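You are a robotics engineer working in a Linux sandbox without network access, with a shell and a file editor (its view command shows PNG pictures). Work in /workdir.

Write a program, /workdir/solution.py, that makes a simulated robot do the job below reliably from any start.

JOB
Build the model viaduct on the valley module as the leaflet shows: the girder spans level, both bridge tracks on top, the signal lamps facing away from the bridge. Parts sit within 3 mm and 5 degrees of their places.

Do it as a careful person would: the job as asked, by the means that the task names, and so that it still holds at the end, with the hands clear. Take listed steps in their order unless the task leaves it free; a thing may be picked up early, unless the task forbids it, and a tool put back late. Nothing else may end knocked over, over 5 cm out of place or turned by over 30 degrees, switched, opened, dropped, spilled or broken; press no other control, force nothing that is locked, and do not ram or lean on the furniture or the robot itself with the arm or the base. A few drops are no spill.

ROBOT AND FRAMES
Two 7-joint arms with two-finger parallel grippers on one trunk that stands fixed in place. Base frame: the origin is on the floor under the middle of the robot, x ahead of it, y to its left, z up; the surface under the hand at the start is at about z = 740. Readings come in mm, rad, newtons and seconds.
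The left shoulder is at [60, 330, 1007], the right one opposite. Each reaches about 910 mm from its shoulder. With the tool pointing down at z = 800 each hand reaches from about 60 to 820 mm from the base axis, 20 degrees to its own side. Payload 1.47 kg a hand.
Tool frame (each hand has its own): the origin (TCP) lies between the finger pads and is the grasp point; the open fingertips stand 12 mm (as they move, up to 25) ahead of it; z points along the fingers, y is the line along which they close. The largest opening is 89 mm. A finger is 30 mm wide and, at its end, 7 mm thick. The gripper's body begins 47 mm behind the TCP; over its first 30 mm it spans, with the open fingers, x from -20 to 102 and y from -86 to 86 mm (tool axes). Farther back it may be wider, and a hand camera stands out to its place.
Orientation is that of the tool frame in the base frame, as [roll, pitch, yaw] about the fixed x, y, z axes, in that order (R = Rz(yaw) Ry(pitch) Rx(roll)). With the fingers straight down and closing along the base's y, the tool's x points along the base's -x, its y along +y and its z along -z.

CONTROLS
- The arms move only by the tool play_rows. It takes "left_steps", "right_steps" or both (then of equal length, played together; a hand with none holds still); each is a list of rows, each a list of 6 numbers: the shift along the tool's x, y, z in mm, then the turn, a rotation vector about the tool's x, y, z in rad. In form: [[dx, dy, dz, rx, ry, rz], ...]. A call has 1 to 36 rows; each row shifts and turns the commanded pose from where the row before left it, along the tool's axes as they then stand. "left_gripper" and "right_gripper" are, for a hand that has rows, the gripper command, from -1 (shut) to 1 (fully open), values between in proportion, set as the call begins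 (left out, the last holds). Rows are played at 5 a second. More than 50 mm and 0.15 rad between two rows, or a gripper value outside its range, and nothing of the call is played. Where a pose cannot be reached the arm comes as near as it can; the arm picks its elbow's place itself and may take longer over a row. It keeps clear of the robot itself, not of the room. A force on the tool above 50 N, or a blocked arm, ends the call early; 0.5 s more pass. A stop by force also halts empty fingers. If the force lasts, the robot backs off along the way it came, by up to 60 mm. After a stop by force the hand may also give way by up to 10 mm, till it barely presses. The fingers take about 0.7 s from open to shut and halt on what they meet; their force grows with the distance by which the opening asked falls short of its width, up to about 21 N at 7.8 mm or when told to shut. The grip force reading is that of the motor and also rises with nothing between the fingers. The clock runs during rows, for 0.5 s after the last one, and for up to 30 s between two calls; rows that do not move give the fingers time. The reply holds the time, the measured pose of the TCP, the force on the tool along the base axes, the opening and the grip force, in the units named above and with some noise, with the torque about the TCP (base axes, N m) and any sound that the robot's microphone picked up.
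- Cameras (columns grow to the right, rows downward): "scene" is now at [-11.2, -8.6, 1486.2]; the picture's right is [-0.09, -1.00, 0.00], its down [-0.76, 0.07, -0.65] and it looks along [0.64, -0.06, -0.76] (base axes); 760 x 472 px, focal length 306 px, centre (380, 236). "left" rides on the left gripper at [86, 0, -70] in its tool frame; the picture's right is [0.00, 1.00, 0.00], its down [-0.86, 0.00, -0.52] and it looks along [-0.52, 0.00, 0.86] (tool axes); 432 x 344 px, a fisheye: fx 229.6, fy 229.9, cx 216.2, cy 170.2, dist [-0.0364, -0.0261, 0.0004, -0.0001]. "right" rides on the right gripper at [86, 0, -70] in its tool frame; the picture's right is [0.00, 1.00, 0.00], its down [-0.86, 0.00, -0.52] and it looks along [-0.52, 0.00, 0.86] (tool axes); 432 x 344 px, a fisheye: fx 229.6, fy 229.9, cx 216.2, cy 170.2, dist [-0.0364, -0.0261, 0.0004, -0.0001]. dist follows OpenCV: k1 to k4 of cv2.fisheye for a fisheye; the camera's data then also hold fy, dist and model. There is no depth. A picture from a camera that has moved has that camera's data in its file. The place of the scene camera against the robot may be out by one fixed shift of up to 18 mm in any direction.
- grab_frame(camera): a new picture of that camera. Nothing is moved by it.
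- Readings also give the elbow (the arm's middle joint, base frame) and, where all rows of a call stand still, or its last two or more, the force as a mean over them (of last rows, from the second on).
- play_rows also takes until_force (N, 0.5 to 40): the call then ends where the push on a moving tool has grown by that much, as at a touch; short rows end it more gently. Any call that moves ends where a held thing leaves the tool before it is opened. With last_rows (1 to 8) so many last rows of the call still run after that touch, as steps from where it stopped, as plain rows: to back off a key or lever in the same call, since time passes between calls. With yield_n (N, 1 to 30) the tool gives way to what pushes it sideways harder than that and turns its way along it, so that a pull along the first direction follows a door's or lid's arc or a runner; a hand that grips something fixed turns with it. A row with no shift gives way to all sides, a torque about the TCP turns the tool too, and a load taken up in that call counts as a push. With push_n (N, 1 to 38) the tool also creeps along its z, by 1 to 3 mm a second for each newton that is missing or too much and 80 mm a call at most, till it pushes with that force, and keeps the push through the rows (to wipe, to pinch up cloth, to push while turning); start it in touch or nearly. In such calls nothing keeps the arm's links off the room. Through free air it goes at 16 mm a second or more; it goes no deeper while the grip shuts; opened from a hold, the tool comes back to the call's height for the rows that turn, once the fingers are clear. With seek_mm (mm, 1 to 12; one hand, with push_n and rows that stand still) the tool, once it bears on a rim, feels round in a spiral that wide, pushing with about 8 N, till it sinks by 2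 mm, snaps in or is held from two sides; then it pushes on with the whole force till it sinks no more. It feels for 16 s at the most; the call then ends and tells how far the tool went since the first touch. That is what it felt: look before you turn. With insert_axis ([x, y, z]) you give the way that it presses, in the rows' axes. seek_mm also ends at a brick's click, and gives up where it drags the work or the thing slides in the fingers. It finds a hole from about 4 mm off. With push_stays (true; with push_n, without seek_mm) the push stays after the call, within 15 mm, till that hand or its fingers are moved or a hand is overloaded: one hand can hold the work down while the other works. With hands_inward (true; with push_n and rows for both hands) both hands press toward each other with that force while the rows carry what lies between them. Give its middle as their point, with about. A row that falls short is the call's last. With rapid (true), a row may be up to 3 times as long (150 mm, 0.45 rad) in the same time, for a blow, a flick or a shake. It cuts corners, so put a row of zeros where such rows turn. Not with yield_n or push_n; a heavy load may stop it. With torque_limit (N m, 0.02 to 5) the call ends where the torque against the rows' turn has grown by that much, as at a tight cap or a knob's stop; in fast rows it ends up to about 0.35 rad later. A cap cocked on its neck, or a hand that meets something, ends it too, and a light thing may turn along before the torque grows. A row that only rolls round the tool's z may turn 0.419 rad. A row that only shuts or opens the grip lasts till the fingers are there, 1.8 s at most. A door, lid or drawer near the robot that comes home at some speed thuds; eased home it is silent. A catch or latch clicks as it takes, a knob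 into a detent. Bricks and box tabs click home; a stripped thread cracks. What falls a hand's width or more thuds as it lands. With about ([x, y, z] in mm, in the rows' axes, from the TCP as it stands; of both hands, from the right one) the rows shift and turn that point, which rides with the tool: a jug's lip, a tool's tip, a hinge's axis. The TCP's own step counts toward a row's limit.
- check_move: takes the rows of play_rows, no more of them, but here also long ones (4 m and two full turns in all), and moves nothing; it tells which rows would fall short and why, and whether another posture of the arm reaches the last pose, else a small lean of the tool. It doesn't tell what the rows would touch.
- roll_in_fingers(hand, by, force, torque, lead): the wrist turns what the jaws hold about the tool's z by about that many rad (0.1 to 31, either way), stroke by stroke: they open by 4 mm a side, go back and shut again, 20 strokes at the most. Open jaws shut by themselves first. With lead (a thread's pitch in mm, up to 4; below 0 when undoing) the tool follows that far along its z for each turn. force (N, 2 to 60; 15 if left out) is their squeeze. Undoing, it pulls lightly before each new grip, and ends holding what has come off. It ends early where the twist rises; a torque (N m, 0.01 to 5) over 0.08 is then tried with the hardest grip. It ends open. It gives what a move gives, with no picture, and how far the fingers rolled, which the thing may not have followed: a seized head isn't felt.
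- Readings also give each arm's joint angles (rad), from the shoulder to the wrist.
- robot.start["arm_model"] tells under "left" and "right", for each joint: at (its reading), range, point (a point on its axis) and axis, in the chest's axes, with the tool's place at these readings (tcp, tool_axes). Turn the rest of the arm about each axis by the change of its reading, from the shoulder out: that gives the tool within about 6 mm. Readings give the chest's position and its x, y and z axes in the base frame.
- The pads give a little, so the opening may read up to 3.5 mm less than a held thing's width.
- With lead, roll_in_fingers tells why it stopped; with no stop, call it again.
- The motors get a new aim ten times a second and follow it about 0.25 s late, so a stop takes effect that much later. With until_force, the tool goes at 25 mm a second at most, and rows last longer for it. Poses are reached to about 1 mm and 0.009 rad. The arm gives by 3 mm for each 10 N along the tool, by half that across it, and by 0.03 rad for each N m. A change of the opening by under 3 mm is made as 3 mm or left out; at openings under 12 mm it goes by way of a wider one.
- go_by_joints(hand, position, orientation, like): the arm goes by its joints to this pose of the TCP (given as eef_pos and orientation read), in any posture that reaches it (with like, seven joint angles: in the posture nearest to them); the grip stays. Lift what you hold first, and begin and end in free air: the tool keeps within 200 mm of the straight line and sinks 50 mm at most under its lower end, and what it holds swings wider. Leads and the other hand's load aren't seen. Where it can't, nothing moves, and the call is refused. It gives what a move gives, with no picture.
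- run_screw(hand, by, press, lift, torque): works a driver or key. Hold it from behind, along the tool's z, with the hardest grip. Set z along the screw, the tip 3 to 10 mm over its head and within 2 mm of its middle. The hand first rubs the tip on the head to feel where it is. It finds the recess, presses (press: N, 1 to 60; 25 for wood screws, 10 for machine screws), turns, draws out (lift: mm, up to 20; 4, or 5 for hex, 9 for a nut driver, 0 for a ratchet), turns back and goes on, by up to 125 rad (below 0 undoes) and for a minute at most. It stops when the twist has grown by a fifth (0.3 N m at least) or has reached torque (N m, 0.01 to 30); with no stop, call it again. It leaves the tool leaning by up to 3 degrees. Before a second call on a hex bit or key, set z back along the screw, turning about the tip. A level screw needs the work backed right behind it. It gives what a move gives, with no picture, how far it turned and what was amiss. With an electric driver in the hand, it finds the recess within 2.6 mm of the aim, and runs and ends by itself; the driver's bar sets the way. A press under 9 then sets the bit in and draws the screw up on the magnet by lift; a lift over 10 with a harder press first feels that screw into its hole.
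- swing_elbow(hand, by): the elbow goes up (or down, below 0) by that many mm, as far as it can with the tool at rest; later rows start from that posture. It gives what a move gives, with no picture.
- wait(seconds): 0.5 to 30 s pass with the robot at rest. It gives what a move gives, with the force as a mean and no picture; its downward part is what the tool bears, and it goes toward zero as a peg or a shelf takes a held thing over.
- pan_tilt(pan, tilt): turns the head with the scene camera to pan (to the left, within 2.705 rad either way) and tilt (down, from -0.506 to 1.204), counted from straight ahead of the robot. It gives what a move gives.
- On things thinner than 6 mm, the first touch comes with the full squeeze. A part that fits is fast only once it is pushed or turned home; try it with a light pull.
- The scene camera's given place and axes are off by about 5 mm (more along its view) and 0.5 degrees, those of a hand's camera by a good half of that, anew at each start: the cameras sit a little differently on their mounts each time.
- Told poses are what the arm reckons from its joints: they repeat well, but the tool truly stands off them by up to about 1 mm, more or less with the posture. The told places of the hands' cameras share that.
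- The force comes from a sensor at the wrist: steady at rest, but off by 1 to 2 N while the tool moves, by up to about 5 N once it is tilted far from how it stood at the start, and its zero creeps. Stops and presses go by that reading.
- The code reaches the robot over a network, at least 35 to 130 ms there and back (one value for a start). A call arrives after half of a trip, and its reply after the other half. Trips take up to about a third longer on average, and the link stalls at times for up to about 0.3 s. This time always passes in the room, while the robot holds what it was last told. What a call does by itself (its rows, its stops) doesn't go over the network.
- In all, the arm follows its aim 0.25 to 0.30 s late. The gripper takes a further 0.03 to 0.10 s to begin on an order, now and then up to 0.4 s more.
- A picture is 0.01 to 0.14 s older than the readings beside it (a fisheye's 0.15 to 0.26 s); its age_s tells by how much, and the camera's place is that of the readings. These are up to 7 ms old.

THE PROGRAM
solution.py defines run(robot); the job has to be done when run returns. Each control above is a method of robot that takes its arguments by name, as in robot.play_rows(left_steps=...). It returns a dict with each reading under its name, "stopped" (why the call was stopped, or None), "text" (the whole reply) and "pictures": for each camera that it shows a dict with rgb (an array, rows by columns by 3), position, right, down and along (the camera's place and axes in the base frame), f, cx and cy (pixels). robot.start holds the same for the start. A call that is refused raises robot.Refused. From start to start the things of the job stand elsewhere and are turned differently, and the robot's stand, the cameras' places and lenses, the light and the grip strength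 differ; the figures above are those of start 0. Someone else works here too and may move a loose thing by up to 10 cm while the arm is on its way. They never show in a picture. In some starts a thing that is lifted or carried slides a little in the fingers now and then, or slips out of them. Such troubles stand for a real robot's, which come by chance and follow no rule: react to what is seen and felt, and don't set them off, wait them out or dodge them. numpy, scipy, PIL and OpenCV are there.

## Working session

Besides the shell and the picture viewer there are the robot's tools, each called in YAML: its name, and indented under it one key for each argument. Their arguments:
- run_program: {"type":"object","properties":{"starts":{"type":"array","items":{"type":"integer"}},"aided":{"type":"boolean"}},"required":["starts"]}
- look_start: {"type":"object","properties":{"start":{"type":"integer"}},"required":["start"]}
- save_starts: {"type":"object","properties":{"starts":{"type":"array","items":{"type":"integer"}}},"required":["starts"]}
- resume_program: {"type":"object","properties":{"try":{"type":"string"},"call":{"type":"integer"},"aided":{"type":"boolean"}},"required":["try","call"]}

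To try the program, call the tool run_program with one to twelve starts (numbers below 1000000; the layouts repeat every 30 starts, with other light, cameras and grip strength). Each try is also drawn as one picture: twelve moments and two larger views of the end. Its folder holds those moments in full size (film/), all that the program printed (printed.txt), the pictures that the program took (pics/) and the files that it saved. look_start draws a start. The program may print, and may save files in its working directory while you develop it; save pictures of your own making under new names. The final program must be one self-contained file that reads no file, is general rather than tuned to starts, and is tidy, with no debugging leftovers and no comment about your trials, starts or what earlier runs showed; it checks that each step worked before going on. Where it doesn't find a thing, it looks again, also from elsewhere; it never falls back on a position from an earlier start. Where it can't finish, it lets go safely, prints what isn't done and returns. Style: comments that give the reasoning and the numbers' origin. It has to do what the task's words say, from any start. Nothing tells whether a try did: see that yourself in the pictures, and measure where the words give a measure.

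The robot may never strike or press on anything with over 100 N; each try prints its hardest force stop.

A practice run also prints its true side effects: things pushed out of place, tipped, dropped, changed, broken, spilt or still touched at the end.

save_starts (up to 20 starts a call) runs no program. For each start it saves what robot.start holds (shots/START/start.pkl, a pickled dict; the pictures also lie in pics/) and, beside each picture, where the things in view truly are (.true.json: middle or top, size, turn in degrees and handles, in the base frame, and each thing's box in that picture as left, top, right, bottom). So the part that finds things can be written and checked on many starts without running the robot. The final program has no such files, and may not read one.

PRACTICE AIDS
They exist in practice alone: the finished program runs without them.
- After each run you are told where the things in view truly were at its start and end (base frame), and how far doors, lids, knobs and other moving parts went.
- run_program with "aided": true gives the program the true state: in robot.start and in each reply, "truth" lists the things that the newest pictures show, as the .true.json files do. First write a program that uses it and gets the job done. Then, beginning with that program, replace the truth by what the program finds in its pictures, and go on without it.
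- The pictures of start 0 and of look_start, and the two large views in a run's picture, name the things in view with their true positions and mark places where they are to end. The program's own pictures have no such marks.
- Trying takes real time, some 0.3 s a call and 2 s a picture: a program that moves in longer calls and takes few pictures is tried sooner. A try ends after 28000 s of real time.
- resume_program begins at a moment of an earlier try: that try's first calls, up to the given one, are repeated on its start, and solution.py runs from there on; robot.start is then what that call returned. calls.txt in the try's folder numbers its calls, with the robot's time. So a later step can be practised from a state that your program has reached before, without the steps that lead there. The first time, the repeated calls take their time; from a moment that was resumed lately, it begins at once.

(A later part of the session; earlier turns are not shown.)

```bash
cd /workdir && cat src/c_view.py src/d_room.py src/e_move.py
```

```text
# ---------------------------------------------------------------- pictures and edge fitting

class View:
    """One picture with its camera's lens and place."""

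    def __init__(self, picture):
        self.rgb = picture['rgb'].astype(np.float32)
        self.focal = np.array([picture['f'], picture.get('fy', picture['f'])])
        self.centre = np.array([picture['cx'], picture['cy']])
        self.dist = picture.get('dist') if picture.get('model') == 'fisheye' else None
        self.told = pose_along(picture['position'], [picture['right'], picture['down'], picture['along']])
        self.place = self.told
        self.in_front = []      # the robot's own solids with their poses
        smooth = cv2.GaussianBlur(self.rgb, (0, 0), 0.6)
        self.slopes = [cv2.Scharr(smooth, -1, dx, 1 - dx) / 32 for dx in (1, 0)]
        # Most of a picture is plain, so the lower slopes in its middle tell its grain.
        self.grain = max(0.5, np.percentile(np.linalg.norm(self.slopes[0][40:-60, 90:-90], axis=2), 30))

    def pixels(self, points):
        """Where points given in the camera's axes lie in the picture."""
        side, depth = points[..., :2], points[..., 2:]
        if self.dist is None:
            return self.centre + self.focal * side / np.maximum(depth, 1.0)
        radius = np.hypot(side[..., :1], side[..., 1:]) + 1e-9
        angle = np.arctan2(radius, depth)
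        bent = np.minimum(angle, 1.2) ** 2
        k = self.dist
        return self.centre + self.focal * side * (angle / radius * (1 + bent * (k[0] + bent * (k[1] + bent * (k[2] + bent * k[3])))))

    def project(self, points):
        return self.pixels(apply(inv(self.place), points))

    def covers(self, pixels, margin=4):
        """Whether pixels lie in the picture; a fisheye's goes black 222 px from its centre."""
        inside = ((pixels > margin) & (pixels < np.array(self.rgb.shape[1::-1]) - 1 - margin)).all(-1)
        if self.dist is not None:
            inside &= np.linalg.norm(pixels - self.centre, axis=-1) < 212 - margin
        return inside

    def sees(self, points, others=()):
        """Whether points lie in the picture with none of the robot or the other solids before them."""
        seen = self.covers(self.project(points))
        for (solid, where), grow in [(s, 1.5) for s in self.in_front] + [(s, -0.25) for s in others]:
            if seen.any():
                back = inv(where)
                seen[seen] = ~solid.hides(apply(back, self.place[:3, 3]), apply(back, points[seen]), grow)
        return seen


def sample(image, pixels):
    """Reads an image between its pixels."""
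    flat = np.asarray(pixels, np.float32).reshape(-1, 2)
    grid = np.resize(flat, (-(-len(flat) // 512), 512, 2))     # remap takes rows of under 32767
    values = cv2.remap(image, grid, None, cv2.INTER_LINEAR, borderMode=cv2.BORDER_REPLICATE)
    return values.reshape(-1, *image.shape[2:])[:len(flat)].reshape(*np.shape(pixels)[:-1], *image.shape[2:])


class Sighting:
    """The edges of one shape in one picture. `relative` turns fit parameters into its pose in the camera's axes."""

    def __init__(self, view, shape, where, relative, others=(), keep=None):
        self.view, self.relative = view, relative
        seen = shape.facing(apply(inv(where), view.place[:3, 3]))
        if keep is not None:
            seen &= keep
        seen[seen] = view.sees(apply(where, shape.points[seen]), others)
        self.points, self.pieces = shape.points[seen], shape.pieces[seen]

    def pixels(self, x, points=None):
        return self.view.pixels(apply(self.relative(x), self.points if points is None else points))

    def contrast(self, x, steps):
        """The change of colour across each piece at steps along its normal, in units of the grain."""
        at = self.pixels(x)
        along = self.pixels(x, self.points + self.pieces / 2) - self.pixels(x, self.points - self.pieces / 2)
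        normal = unit(along[:, ::-1] * (1, -1) + 1e-9)
        grid = (at[:, None, None] + normal[:, None, None] * steps[:, None, None]
                + along[:, None, None] * np.array([-1 / 3, 0, 1 / 3])[:, None])
        across = sum(sample(self.view.slopes[i], grid).mean(2) * normal[:, i, None, None] for i in (0, 1))
        return at, normal, np.linalg.norm(across, axis=-1) / self.view.grain

    def match(self, x, reach):
        """For each piece the likeliest edge within reach: its normal, its line's offset and a weight."""
        steps = np.arange(-reach - 0.5, reach + 0.75, 0.5)
        at, normal, strength = self.contrast(x, steps)
        before, middle, after = strength[:, :-2], strength[:, 1:-1], strength[:, 2:]
        peaks = np.sqrt(middle) * ((middle >= before) & (middle > after))
        best = np.argmax(peaks * np.exp(-(steps[1:-1] / reach) ** 2), axis=1)
        pick = np.arange(len(at)), best
        offset = steps[1:-1][best] + 0.25 * (before - after)[pick] / np.minimum((before - 2 * middle + after)[pick], -1e-6)
        power = peaks[pick] ** 8
        # Grain alone gives peaks of about 1.5, so the weight is a half at 3.
        return normal, (at * normal).sum(1) + np.clip(offset, -reach, reach), power / (power + 3.0 ** 4)

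    def support(self, x):
        """For each piece how well an edge in the picture bears it out, from 0 to 1."""
        if not len(self.points):
            return np.zeros(0)
        normal, line, weight = self.match(x, 1.5)
        return weight * np.exp(-((self.pixels(x) * normal).sum(1) - line) ** 2 / 1.5)


def fit(sightings, doubt, reaches, start=None):
    """Finds the parameters that lay the shapes' edges on the pictures' edges.

    Each parameter is expected within its `doubt` of zero. Edges are sought within each of the
    `reaches` (px) in turn. Returns the parameters and the mean support.
    """
    doubt = np.array(doubt, float)
    x = np.zeros(len(doubt)) if start is None else np.array(start, float)
    sightings = [s for s in sightings if len(s.points)]
    if not sightings:
        return x, 0.5
    for reach in reaches:
        matches = [s.match(x, reach) for s in sightings]
        weight = np.concatenate([m[2] for m in matches])

        def misses(at):
            return np.concatenate([(s.pixels(at) * m[0]).sum(1) - m[1] for s, m in zip(sightings, matches)])

        miss = misses(x)
        slope = np.transpose([(misses(x + d) - miss) / 1e-3 for d in np.diag(doubt * 1e-3)])
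        step = np.zeros(len(x))
        for _ in range(4):
            # Neighbouring pieces err alike, so each counts as good to 0.7 px though it reads finer.
            w = weight / (1 + ((miss + slope @ step) / (0.4 * reach)) ** 2) ** 2 / 0.7 ** 2
            normal = slope.T @ (slope * w[:, None]) + np.eye(len(x))
            step = -np.linalg.solve(normal, slope.T @ (w * miss) + x / doubt)
        x = x + step * doubt
    # A few pieces fit anywhere by chance, so ten that tell nothing are counted in.
    return x, np.concatenate([s.support(x) for s in sightings] + [np.full(10, 0.5)]).mean()


# ---------------------------------------------------------------- free room and reach

class Relief:
    """The bench as a map of heights in 1 mm cells. What clears it there also clears it on the way down."""

    CORNER, CELLS, MOST = np.array([-290, -700]), np.array([520, 1400]), 12

    def __init__(self, module, solids):
        self.back = inv(module)
        # The bare table is left out, as the fingertips have to come within a millimetre or two of it.
        heights = np.full(self.CELLS, -50, np.int16)
        for solid, where in solids:
            self.add(heights, Solid(apply(self.back @ where, solid.blocks)))
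        self.grown = [heights]
        for step in range(self.MOST):
            brush = cv2.getStructuringElement((cv2.MORPH_RECT, cv2.MORPH_CROSS)[step % 2], (3, 3))
            self.grown.append(cv2.dilate(self.grown[-1], brush) + 1)
        self.grown = np.array(self.grown).reshape(self.MOST + 1, -1)

    def add(self, heights, solid):
        for corners, normals, offsets in zip(solid.blocks, solid.normals, solid.offsets):
            low, high = [np.clip(c[:2] - self.CORNER, 0, self.CELLS).astype(int) for c in (corners.min(0), corners.max(0) + 2)]
            x, y = np.ogrid[low[0]:high[0], low[1]:high[1]]
            top, bottom = np.inf, -np.inf
            for (nx, ny, nz), offset in zip(normals, offsets):
                z = (offset + 0.3 - nx * (x + self.CORNER[0]) - ny * (y + self.CORNER[1])) / (nz if abs(nz) > 1e-6 else 1e-6)
                top, bottom = (top, np.maximum(bottom, z)) if nz < -1e-6 else (np.minimum(top, z), bottom)
            patch = heights[low[0]:high[0], low[1]:high[1]]
            patch[:] = np.where(top >= bottom, np.maximum(patch, top), patch)

    def room(self, cloud, poses, floor=-np.inf):
        """For each pose the mm between the cloud and the nearest thing, up to MOST.

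        It is -1 where they meet, or where the cloud comes nearer to the table than `floor`.
        """
        rooms = []
        for where in np.reshape(poses, (-1, 4, 4)):
            points = apply(self.back @ where, cloud)
            cell = np.clip(points[:, :2] - self.CORNER + 0.5, 0, self.CELLS - 1).astype(int) @ (self.CELLS[1], 1)
            near = points[:, 2] <= self.grown[-1, cell]
            rooms.append((points[near, 2] > self.grown[:, cell[near]]).all(1).sum() * (points[:, 2].min() >= floor) - 1)
        return np.array(rooms)


def relief_of(module, parts):
    return Relief(module, [(MODULE, module), (Solid(BENCH), module),
                           *[(part.kind.shape, part.where) for part in parts if part.where is not None]])


class Arm:
    """An arm's joints, as the start's arm model gives them."""

    def __init__(self, start, name):
        model = start['arm_model'][name]
        chest = pose_along(start['chest position'], start['chest axes'])
        self.zero, self.limits = np.array(model['at']), np.array(model['range'])
        self.points, self.axes = apply(chest, model['point']), unit(np.array(model['axis']) @ chest[:3, :3].T)
        self.tool = chest @ pose_along(model['tcp'], model['tool_axes'])
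        self.shoulder = self.points[0]

    def forward(self, joints):
        """For rows of joint angles: the tool's poses, and each joint's point and axis."""
        T, step = np.tile(np.eye(4), (2, len(joints), 1, 1))
        points, axes = [], []
        for point, axis, angles in zip(self.points, self.axes, np.transpose(joints - self.zero)):
            points.append(T[:, :3, :3] @ point + T[:, :3, 3])
            axes.append(T[:, :3, :3] @ axis)
            step[:, :3, :3] = Rotation.from_rotvec(np.outer(angles, axis)).as_matrix()
            step[:, :3, 3] = point - step[:, :3, :3] @ point
            T = T @ step
        return T @ self.tool, np.stack(points, 1), np.stack(axes, 1)

    def inverse(self, poses):
        """Joint angles with the elbow up for each pose; NaN where it is out of easy reach.

        The last joint only rolls the tool, so five joints are solved for the tool's place and
        pointing, and the third stays put. Its other values are tried where that fails.
        """
        poses = np.reshape(poses, (-1, 4, 4))
        found, free = np.full((len(poses), 7), np.nan), [0, 1, 3, 4, 5]
        for swivel in (0.0, 0.5, -0.5):
            todo = np.isnan(found[:, 0])
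            goal = poses[todo]
            q = np.tile([0, 0.4, swivel, 1.6, 0, 1.2, 0], (len(goal), 1))
            out = goal[:, :3, 3] - self.shoulder
            q[:, 0] = np.arctan2(out[:, 1], out[:, 0]) * np.sign(self.axes[0, 2]) - swivel / 2
            for _ in range(14):
                T, points, axes = self.forward(q)
                tcp, pointing = T[:, None, :3, 3], T[:, None, :3, 2]
                miss = np.c_[(goal[:, :3, 3] - tcp[:, 0]) / 300, goal[:, :3, 2] - pointing[:, 0]]
                slope = np.concatenate([np.cross(axes, tcp - points) / 300, np.cross(axes, pointing)], 2)[:, free]
                step = np.linalg.solve(slope @ slope.transpose(0, 2, 1) + 1e-4 * np.eye(5), slope @ miss[..., None])[..., 0]
                q[:, free] += step / np.maximum(1, np.abs(step).max(1, keepdims=True) / 0.5)
            q[:, 6] = np.arctan2((np.cross(T[:, :3, 0], goal[:, :3, 0]) * axes[:, 6]).sum(1), (T[:, :3, 0] * goal[:, :3, 0]).sum(1))
            good = (np.abs(miss).max(1) < 2e-3) & ((q > self.limits[:, 0] + 0.1) & (q < self.limits[:, 1] - 0.1)).all(1)
            # The elbow is straight at 0.4 rad and the arm follows rows badly near there.
            good &= q[:, 3] > 0.72
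            found[np.flatnonzero(todo)[good]] = q[good]
            if good.all():
                break
        return found


# ---------------------------------------------------------------- moving and looking

class Trouble(Exception):
    """Something didn't go as planned; the step is then taken again from a new look."""


class Hand(Arm):
    def __init__(self, start, name):
        super().__init__(start, name)
        self.name, self.side = name, 1 if name == 'left' else -1
        self.correction = np.zeros(6)   # how its camera truly sits against the told place
        self.part = None                # what it holds
        self.grip = None                # how it took that
        self.hold = None                # that part's pose in the tool's frame
        self.aim = None                 # the pose last commanded, while the arm is known to follow it
        self.parked = False
        # Beside its own shoulder and above all things: out of the other arm's way and the scene camera's.
        self.parking = pose((330, 470 * self.side, 1080)) @ turn_z(90 * self.side) @ DOWN


class Mover:
    """Moves one hand at a time and keeps it clear of what is known to stand on the bench."""

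    def __init__(self, robot):
        self.robot, self.reading = robot, robot.start
        self.hands = [Hand(robot.start, name) for name in ('left', 'right')]
        self.relief = None

    def call(self, control, **arguments):
        try:
            self.reading = getattr(self.robot, control)(**arguments)
        except self.robot.Refused as refusal:
            raise Trouble(f'{control} was refused: {refusal}') from None
        return self.reading['stopped']

    def read(self, hand, what):
        return np.array(self.reading[f'{hand.name}_{what}'])

    def tool(self, hand):
        return pose(self.read(hand, 'eef_pos'), Rotation.from_euler('xyz', self.read(hand, 'orientation')).as_rotvec())

    def opening(self, hand):
        return round(float(self.read(hand, 'width')))

    def cloud(self, hand):
        """The hand with what it holds, as points in the tool's frame."""
        points = gripper_cloud(self.opening(hand))
        return points if hand.part is None else np.concatenate([points, apply(hand.hold, hand.part.kind.cloud)])

    def commanded(self, hand):
        """The pose that the next row goes on from. The joints follow it in steps of 0.1 degrees, so
        reckoning from the measured pose would add one such step's error to the next."""
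        now = self.tool(hand)
        return now if hand.aim is None or gap(now, hand.aim)[0] > 1.6 else hand.aim

    def slide(self, hand, *poses, step=20.0, **options):
        """Goes straight from pose to pose in rows of so many mm; tells why it stopped, if it did."""
        rows = []
        for begin, end in zip((self.commanded(hand), *poses), poses):
            way = inv(begin) @ end
            shift, turn = way[:3, 3], turn_of(way)
            count = int(max(np.linalg.norm(shift) / step, np.linalg.norm(turn) / 0.08)) + 1
            rows += [[*(shift @ pose(turn=turn * i / count)[:3, :3] / count).tolist(), *(turn / count).tolist()] for i in range(count)]
        for first in range(0, len(rows), 36):
            hand.aim = None
            if stopped := self.call('play_rows', **{f'{hand.name}_steps': rows[first:first + 36]}, **options):
                return stopped
        hand.aim = poses[-1]
        return None

    def lower(self, hand, goal, **options):
        """Goes down to a pose, coming straight over it in the first 4 mm."""
        drop = self.commanded(hand)[2, 3] - goal[2, 3]
        return self.slide(hand, *[shifted(goal, (0, 0, drop - 4))] * int(drop > 6), goal, **options)

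    def rise(self, hand, height):
        return self.slide(hand, shifted(self.commanded(hand), (0, 0, height)), step=12.0)

    def fingers(self, hand, opening):
        self.call('play_rows', **{f'{hand.name}_steps': [[0] * 6] * 4, f'{hand.name}_gripper': min(1, opening / 44.5 - 1)})

    def routes(self, hand, goal):
        """Ways to a pose as lists of joint angles, shortest first: straight, or drawn up and back at either end."""
        def detours(end):
            back = unit((hand.shoulder - end[:3, 3]) * (1, 1, 0))
            poses = [shifted(end, (0, 0, up) + away * way) for up in (50, 120) for away in (0, 70, 160)
                     for way in (back, np.array([-1, 0, 0]))[:2 if away else 1]]
            return [[]] + [[q] for q in hand.inverse(poses) if np.isfinite(q[0])]

        first, last = self.read(hand, 'joint angles'), hand.inverse(goal)[0]
        if np.isnan(last[0]):
            return []
        routes = [[first, *a, *b, last] for a, b in itertools.product(detours(self.tool(hand)), detours(goal))]
        return sorted(routes, key=lambda route: len(route) / 4 + np.abs(np.diff(route, axis=0)[:, :6]).sum())

    def travel(self, hand, goal):
        """Goes through free air to a pose, once the other arm is out of the way."""
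        other = self.hands[hand is self.hands[0]]
        if not other.parked and goal is not hand.parking:
            self.travel(other, other.parking)
        cloud, rooms = self.cloud(hand), {}

        def room(a, b):
            if (key := (*a, *b)) not in rooms:
                # No point of the hand moves much more than 15 mm between two of these postures.
                count = int(np.abs(b - a) @ (45, 45, 20, 30, 20, 20, 8)) + 2
                rooms[key] = self.relief.room(cloud, hand.forward(np.linspace(a, b, count))[0], floor=10)
            return rooms[key]

        for route in self.routes(hand, goal):
            legs = list(zip(route, route[1:]))
            if self.relief is not None:
                # It may begin or end near something, but comes no nearer on the way.
                begin, end = room(route[0], route[0])[0], room(route[-1], route[-1])[0]
                if end < 2 or any(room(*leg).min() < min(10, begin - 1, end - 1) for leg in legs):
                    continue
            hand.parked, hand.aim = False, None
            for _, joints in legs:
                to = goal if joints is route[-1] else hand.forward([joints])[0][0]
                if stopped := self.call('go_by_joints', hand=hand.name, position=to[:3, 3].tolist(), like=joints.tolist(),
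                                        orientation=Rotation.from_matrix(to[:3, :3]).as_euler('xyz').tolist()):
                    raise Trouble(f'the {hand.name} arm stopped on its way: {stopped}')
            hand.parked, hand.aim = goal is hand.parking, goal
            return
        raise Trouble(f'no clear way for the {hand.name} hand')

    def look(self, hand):
        """A picture from a hand at rest; it may be a quarter second old, hence the wait."""
        self.call('wait', seconds=0.5)
        view = View(self.robot.grab_frame(camera=hand.name)['pictures'][hand.name])
        view.hand, view.tool = hand, self.tool(hand)
        view.place = nudged(view.told, hand.correction)
        view.in_front = [(gripper(self.opening(hand)), view.told @ inv(MOUNT))]
        return view
```

```bash
cd /workdir && cat src/f_find.py src/g_plan.py
```

```text
# ---------------------------------------------------------------- finding things

def on_table(x, y, degrees):
    return pose((x, y, TABLE)) @ turn_z(degrees)


def flat(x):
    """A twist from a shift and a turn on the table."""
    return np.array([x[0], x[1], 0, 0, 0, x[2]])


def find_module(view, around, reach, step):
    """The module's pose near a guess, and its edges' support. It is the one large green thing on the bench."""
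    # Walls and bench are near grey, so the picture's median colour stands for that of the light.
    rgb = cv2.GaussianBlur(view.rgb / np.median(view.rgb.reshape(-1, 3), 0), (0, 0), 1.0)
    green = np.clip((rgb[..., 1] - rgb[..., [0, 2]].max(2)) / (rgb[..., 1] + 0.1) / 0.1, 0, 1).astype(np.float32)
    # It is green but for the river, its shore and the banks' inner walls; the table round it is not.
    points, normals, _, blocks = MODULE.skin(18.0)
    bare = (normals[:, 0] == 0) & ((np.abs(points[:, 1] + 43) < 30) | (normals[:, 1] * points[:, 1] < -190))
    apron = Solid([block((-85, 20), 265, (-1, 0))]).skin(18.0)[0]
    ground = blocks < len(GROUND) - 3
    points, sign = np.r_[points[ground], apron], np.r_[np.where(bare[ground], -1, 1), -np.ones(len(apron))]
    seen = view.sees(apply(around, points), [(MODULE, around)]) & (points[:, 2] >= 0)
    seen &= (points[:, 2] > 0) | (MODULE.distance(points) > 3)
    shifts = np.array([(x, y, 0) for x, y in itertools.product(np.arange(-reach, reach + 1, step), repeat=2)])
    guesses = []
    for turned in (around @ turn_z(degrees) for degrees in np.arange(-7, 8) * step / 4):
        scores = sample(green, view.project(apply(turned, points[seen]) + shifts[:, None])) @ sign[seen]
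        guesses.append((scores.max(), shifted(turned, shifts[scores.argmax()])))
    fits = []
    for _, where in sorted(guesses, key=lambda guess: -guess[0])[:3]:
        for reaches in ((6, 4, 3), (3, 2, 1.5)):
            sighting = Sighting(view, MODULE, where, lambda x: inv(view.place) @ nudged(where, flat(x)))
            x, support = fit([sighting], (10, 10, 0.05), reaches)
            where = nudged(where, flat(x))
        fits.append((where, support))
    return max(fits, key=lambda found: found[1])


def calibrate(views, module, others=()):
    """Fits the module's pose and how each hand's camera truly sits to views of the module from all sides."""
    hands = list(dict.fromkeys(view.hand for view in views))
    # A camera may sit some mm off across its view, more along it, and about 0.3 degrees askew.
    doubt, x = [2, 2, 0.01] + [2, 2, 4, 0.005, 0.005, 0.005] * len(hands), None

    def camera(view, x):
        return nudged(view.told, x[3 + 6 * hands.index(view.hand):])

    for reaches in ((8, 6, 4), (3, 2, 1.5, 1.5)):
        sightings = [Sighting(view, MODULE, module if x is None else nudged(module, flat(x)),
                              lambda x, view=view: inv(camera(view, x)) @ nudged(module, flat(x)), others) for view in views]
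        x, support = fit(sightings, doubt, reaches, x)
        for view in views:
            view.place = camera(view, x)
    for hand, correction in zip(hands, x[3:].reshape(-1, 6)):
        hand.correction = correction
    return nudged(module, flat(x)), support


class Evidence:
    """What edges a set of views shows in the space over a patch of the table, gathered in a grid.

    A true edge shows at the same cell from all sides and adds up; what only lines up from one
    side cancels. Level edges are kept as vectors of twice their angle, upright ones as a number.
    """

    CELL, LAYER, LAYERS, RIM = 2.0, 4.0, 26, 46

    def __init__(self, views, module, x, y):
        self.module = module
        self.x, self.y = [np.arange(low - self.RIM * self.CELL, high + self.RIM * self.CELL, self.CELL) for low, high in (x, y)]
        self.sums = np.zeros((self.LAYERS, 3, len(self.x), len(self.y)), np.float32)
        weights = np.zeros_like(self.sums[:, 0])
        for view in views:
            channel = (view.slopes[0] ** 2 + view.slopes[1] ** 2).argmax(2)[..., None]
            slope = np.concatenate([np.take_along_axis(s, channel, 2) for s in view.slopes], 2) / np.float32(view.grain)
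            power = (slope ** 2).sum(2, keepdims=True)
            field = np.dstack([slope, power / (power + 3.0 ** 2)])
            for layer in range(self.LAYERS):
                self.add(view, field, layer, weights[layer])
        self.sums /= weights[:, None] + 0.5

    def add(self, view, field, layer, weights):
        # The mapping is smooth, so it is worked out for every eighth cell and stretched.
        x, y = np.meshgrid(*[a[0] + self.CELL * (3.5 + np.arange(-8, len(a) + 8, 8)) for a in (self.x, self.y)], indexing='ij')
        points = np.stack([x, y, np.full_like(x, layer * self.LAYER)], 2)
        at, *moved = [view.project(apply(self.module, points + step)) for step in np.r_[[(0, 0, 0)], np.eye(3)]]
        # A view counts in full where it resolves 1.25 mm and not at all beyond 2.5 mm.
        ways = [m - at for m in moved]
        weight = np.clip(np.sqrt(np.abs(np.linalg.det(np.stack(ways[:2], 2)))) * 2.5 - 1, 0, 1) * view.covers(at, 12)
        if not weight.any():
            return
        u, v, xu, xv, yu, yv, zu, zv, weight = [
            cv2.resize(a.astype(np.float32), None, fx=8, fy=8)[8:8 + len(self.x), 8:8 + len(self.y)]
            for a in np.dstack([at, *ways, weight]).transpose(2, 0, 1)]
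        gu, gv, strength = cv2.split(cv2.remap(field, u, v, cv2.INTER_NEAREST))
        nx, ny, strength = gu * xu + gv * xv, gu * yu + gv * yv, strength * weight
        level = strength / (nx * nx + ny * ny + 1e-6)
        length = zu * zu + zv * zv
        self.sums[layer, 0] += level * (ny * ny - nx * nx)
        self.sums[layer, 1] -= level * 2 * nx * ny
        self.sums[layer, 2] += strength * (length - 2 * (gu * zu + gv * zv) ** 2 / (gu * gu + gv * gv + 1e-6)) / (length + 0.02)
        weights += weight

    def guesses(self, kind, count, rest=np.eye(4)):
        """The poses on the table that the edges bear out best for a kind resting in a certain way."""
        # Edges count by the share of the views from above that show them.
        eyes = [(150 * np.cos(a), 150 * np.sin(a), 220) for a in np.arange(8) * np.pi / 4]
        share = np.mean([kind.rough.facing(apply(inv(rest), eye)) for eye in eyes], 0) * np.linalg.norm(kind.rough.pieces, axis=1)
        step = np.degrees(3 / np.linalg.norm((apply(rest, kind.cloud))[:, :2], axis=1).max())
        turns = np.linspace(0, 360 / len(kind.turns), int(360 / len(kind.turns) / step) + 1, endpoint=False)
        rows, columns = len(self.x) - 2 * self.RIM, len(self.y) - 2 * self.RIM
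        best, best_turn = np.full((rows, columns), -1, np.float32), np.zeros((rows, columns))
        picks = np.searchsorted(np.cumsum(share), spread(100, 1) * share.sum())
        for degrees in turns:
            T = turn_z(degrees) @ rest
            cells = np.rint(apply(T, kind.rough.points[picks]) / (self.CELL, self.CELL, self.LAYER)).astype(int)
            dx, dy, dz = unit(kind.rough.pieces[picks] @ T[:3, :3].T).T
            score = np.zeros((rows, columns), np.float32)
            for (i, j, layer), factors in zip(cells + (self.RIM, self.RIM, 0), np.c_[dx * dx - dy * dy, 2 * dx * dy, dz * dz]):
                for channel in (2,) if factors[2] > 0.5 else (0, 1):
                    cv2.scaleAdd(self.sums[min(layer, self.LAYERS - 1), channel, i:i + rows, j:j + columns], factors[channel] / 100, score, score)
            best_turn[score > best], best = degrees, np.maximum(best, score)
        i, j = np.nonzero(best >= cv2.dilate(best, np.ones((9, 9))))
        order = np.argsort(-best[i, j])[:count]
        return [(best[a, b], self.module @ pose((self.x[a + self.RIM], self.y[b + self.RIM], 0)) @ turn_z(best_turn[a, b]) @ rest)
                for a, b in zip(i[order], j[order])]


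def refine(kind, where, views, frame, doubt, reaches, others=()):
    """Lays a part on its edges in the views, moving it along the axes of `frame`. Gives its pose and their support."""
    local, x = inv(frame) @ where, np.zeros(6)
    for some in (reaches[:-2], reaches[-2:]):
        if some:
            sightings = [Sighting(view, kind.shape, nudged(frame, x) @ local,
                                  lambda x, back=inv(view.place) @ frame: nudged(back, x) @ local, others) for view in views]
            x, support = fit(sightings, doubt, some, x)
    return nudged(frame, x) @ local, support


def upright_frame(kind, where):
    """The base's axes in a part's middle."""
    return pose(apply(where, kind.middle))


# How far a part on the table may be from a guess: it can't sink or tilt, but the told poses err a little.
RESTING = (3, 3, 0.3, 0.002, 0.002, 0.1)


def overlap(kind, where, solids):
    """How deep a part would lie in the solids."""
    return max(-solid.distance(apply(inv(place) @ where, kind.cloud)).min() for solid, place in solids)


def search(views, module, wanted, others):
    """Finds the loose parts on the table, as many of each kind as are wanted. Gives their kinds and poses."""
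    evidence, finds = Evidence(views, module, *TABLE_TOP), []
    for kind, count in wanted.items():
        for _, guess in evidence.guesses(kind, count + 3):
            middle = apply(guess, kind.middle)
            near = sorted((view for view in views if view.sees(middle[None], others)[0]),
                          key=lambda view: np.linalg.norm(view.place[:3, 3] - middle))[:5]
            if len(near) > 1 and overlap(kind, guess, others) < 4:
                # What isn't the same both ways round looks much the same from afar, so both are tried.
                finds += [(*refine(kind, guess @ turn_z(degrees), near, upright_frame(kind, guess), RESTING, (4, 3, 2, 1.5), others), kind)
                          for degrees in (0, 180)[:3 - len(kind.turns)]]
    # One kind fits some edges of another, but the true kind has the better support and takes the place.
    found, left = [], collections.Counter(wanted)
    for where, support, kind in sorted(finds, key=lambda find: -find[1]):
        if left[kind] and support > 0.5 and all(overlap(kind, where, [(k.hull, w)]) < 2 and overlap(k, w, [(kind.hull, where)]) < 2
                                                for k, w in found):
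            found.append((kind, where))
            left[kind] -= 1
    return found


def find_in_hand(kind, hold, view, others):
    """A held part's pose in the tool's frame, its support, and whether it has plainly slid from `hold`.

    The pads fix it across the grip, but it may slide and swing along them. Courses of stone and
    rows of sleepers fit a wrong place nearly as well, so a far one has to fit much better to be taken.
    """
    pads = view.tool @ pose((0, 0, 10))
    local, reaches = inv(pads) @ view.tool @ hold, (4, 3, 2, 1.5)
    where, support = refine(kind, pads @ local, [view], pads, (1, 0.7, 0.4, 0.01, 0.01, 0.01), reaches, others)
    tries = [refine(kind, nudged(pads, (x, 0, z, 0, swing, 0)) @ local, [view], pads, (2, 0.7, 2, 0.01, 0.05, 0.02), reaches, others)
             for x, z, swing in itertools.product((-5, 0, 5), (0, 6), (-0.12, 0, 0.12))]
    best = max(tries, key=lambda found: found[1])
    note('alt', best[1], (inv(where) @ best[0])[:3, 3])
    if best[1] > support + 0.12:
        return inv(view.tool) @ best[0], best[1], True
    return inv(view.tool) @ where, support, False


def site_shift(view, seat, solids, others):
    """Where the things round a seat appear against where they are reckoned to be.

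    The arm's small errors move the camera with them, so what is seen in one picture with the held
    part is a better guide than the reckoning. They come to about 0.7 mm.
    """
    frame, sightings = pose(seat[:3, 3]), []
    for shape, where in solids:
        near = np.linalg.norm(apply(where, shape.points) - seat[:3, 3], axis=1) < 110
        sightings.append(Sighting(view, shape, where, lambda x, where=where: inv(view.place) @ nudged(frame, x) @ inv(frame) @ where,
                                  [other for other in solids if other[1] is not where] + others, near))
    x, support = fit(sightings, (0.7, 0.7, 0.5, 1e-4, 1e-4, 0.002), (3, 2, 1.5))
    return nudged(frame, x) @ inv(frame), support


# ---------------------------------------------------------------- choosing hands and grips

# `onset` is the tool's pose in the part's frame as the fingers shut, `tool` once they have squared the part up.
Grip = collections.namedtuple('Grip', 'onset tool width opening cost')
Move = collections.namedtuple('Move', 'cost part hand grip goal seated')

CARRY = 115     # the tallest part stands 100 mm high


class Part:
    def __init__(self, kind, where):
        self.kind, self.where, self.built = kind, where, False


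@functools.lru_cache(None)
def grips(kind):
    """The ways to hold a part: by each pair of faces, the camera on either side, the hand leaning or not."""
    found = []
    for faces in kind.faces:
        pad = np.array([(a, 0, fingertip(faces.width) - b) for a in range(-15, 16) for b in range(36)])
        skew = pose(faces.bearing) @ faces.skew @ inv(pose(faces.bearing))
        for side, lean in itertools.product((0, 180), (0, 10, -10, 20, -20, 30, -30, 45, -45, 60, -60)):
            tool = turn_z(faces.turn + side) @ turn_y(lean) @ DOWN
            points = apply(tool, pad)
            rise = faces.low - points[:, 2].min()
            middle = points[np.abs(points[:, 2] + rise - faces.bearing[2]) < 1.5].mean(0)
            tool = shifted(tool, (*(faces.bearing - middle)[:2], rise))
            # 7 mm of play on each side is ample; 4 mm gets in beside a close neighbour.
            for play, dearer in ((7, 0), (4, 0.8)):
                opening = round(faces.width + 2 * play + 30 * abs(faces.skew[0, 1]))
                if opening >= 14 and kind.shape.distance(apply(skew @ tool, gripper_cloud(opening))).min() > 1.4:
                    found.append(Grip(skew @ tool, tool, faces.width, opening, faces.cost + 0.5 * (lean / 20) ** 2 + dearer))
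    return found


def release_opening(grip):
    """4 mm of play on each side. Under 12 mm the fingers would go by way of a wider opening."""
    return round(max(14, grip.width + 8))


def height_of(cloud, where):
    return apply(where, cloud)[:, 2].min() - TABLE


def approach_height(kind, where):
    """How far above its place a carried part arrives: over the standing parts, and on the module over its banks."""
    height = height_of(kind.cloud, where)
    return CARRY if height < 5 else max(35, 142 - height)


class Planner:
    """Prices the ways to move a part. Tight room, a stretched arm and a leaning hand cost more."""

    def __init__(self, hands, module, parts, part):
        self.hands, self.module, self.parts, self.part = hands, module, parts, part
        self.relief = relief_of(module, [other for other in parts if other is not part])
        if holder := next((hand for hand in hands if hand.part is part), None):
            self.grips = [holder.grip._replace(tool=inv(holder.hold))]
            self.fetch = np.array([[0 if hand is holder else np.inf] for hand in hands])
        else:
            fetch = self.access(grips(part.kind), part.where, True)
            best = np.argsort(fetch.min(0))[:100]
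            self.fetch, self.grips = fetch[:, best], [grips(part.kind)[g] for g in best]

    def access(self, options, where, picking):
        """What it costs each hand to take or leave the part at a pose with each grip; infinite where it can't."""
        tools = np.array([where @ (grip.onset if picking else grip.tool) for grip in options])
        clouds = [gripper_cloud(grip.opening if picking else release_opening(grip)) for grip in options]
        if picking:
            lifts = [max(40, CARRY - height_of(cloud, tool)) for cloud, tool in zip(clouds, tools)]
        else:
            lifts = [approach_height(self.part.kind, where)] * len(tools)
        raised = np.array([shifted(tool, (0, 0, lift)) for tool, lift in zip(tools, lifts)])
        costs = []
        for hand in self.hands:
            joints = hand.inverse(np.r_[tools, raised]).reshape(2, -1, 7)
            costs.append(np.maximum(0, (1.1 - joints[..., 3].min(0)) / 0.4) ** 2 + 0.6 * np.abs(joints[..., 2]).max(0)
                         + np.where(np.abs(joints[0] - joints[1]).max(1) < 1, 0, np.inf))
        costs = np.nan_to_num(costs, nan=np.inf, posinf=np.inf)
        for g in np.flatnonzero(np.isfinite(costs).any(0)):
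            room = self.relief.room(clouds[g], tools[g], floor=1)[0]
            costs[:, g] += (4 / room) ** 2 if room >= 2 else np.inf
        return costs + [grip.cost * picking for grip in options]

    def to(self, goal, seated):
        """The cheapest single move to a pose."""
        moves = []
        for turned in (goal @ turn_z(degrees) for degrees in (self.part.kind.turns if seated else (0,))):
            costs = self.fetch + self.access(self.grips, turned, False)
            h, g = np.unravel_index(costs.argmin(), costs.shape)
            moves.append(Move(costs[h, g], self.part, self.hands[h], self.grips[g], turned, seated))
        return min(moves, key=lambda move: move.cost)

    def spots(self, near):
        """Poses on the bare table with room all round, nearest to a point first."""
        places = [self.module @ pose((x, y, 0)) for x in range(-185, 120, 25) for y in range(-360, 361, 30)]
        for place in sorted(places, key=lambda place: np.linalg.norm(place[:2, 3] - near)):
            for degrees in range(0, 360 // len(self.part.kind.turns), 45):
                spot = place @ turn_z(degrees)
                if (apply(self.relief.back @ spot, self.part.kind.cloud)[:, 0].min() > TABLE_TOP[0][0] + 12
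                        and self.relief.room(self.part.kind.cloud, spot)[0] == Relief.MOST):
                    yield spot

    def by_way_of_table(self, seat):
        """The first of two moves that bring the part to its seat, with a new grip or hand for the second."""
        plain = [grip for grip in grips(self.part.kind) if grip.cost < 1.2]
        arrive = np.min([self.access(plain, seat @ turn_z(degrees), False) for degrees in self.part.kind.turns], 0)
        best = Move(np.inf, *[None] * 5)
        # Straight ahead of the robot both hands reach well.
        for count, spot in enumerate(itertools.islice(self.spots((450, 0)), 120)):
            first = self.to(spot, False)
            if first.cost < best.cost:
                both = first._replace(cost=first.cost + (self.access(plain, spot, True) + arrive).min())
                best = min(best, both, key=lambda move: move.cost)
            if best.cost < self.fetch.min() + arrive.min() + 0.5 + count / 10:
                break
        return best

    def aside(self, near, clear_of=None):
        """A move to the bare table near a point, and a hand's breadth from another if that is given."""
        spots = (spot for spot in self.spots(near) if clear_of is None or np.linalg.norm(spot[:2, 3] - clear_of) > 170)
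        best = Move(np.inf, *[None] * 5)
        for count, spot in enumerate(itertools.islice(spots, 200)):
            best = min(best, self.to(spot, False), key=lambda move: move.cost)
            if best.cost < self.fetch.min() + 0.5 + count / 10:
                break
        return best
```

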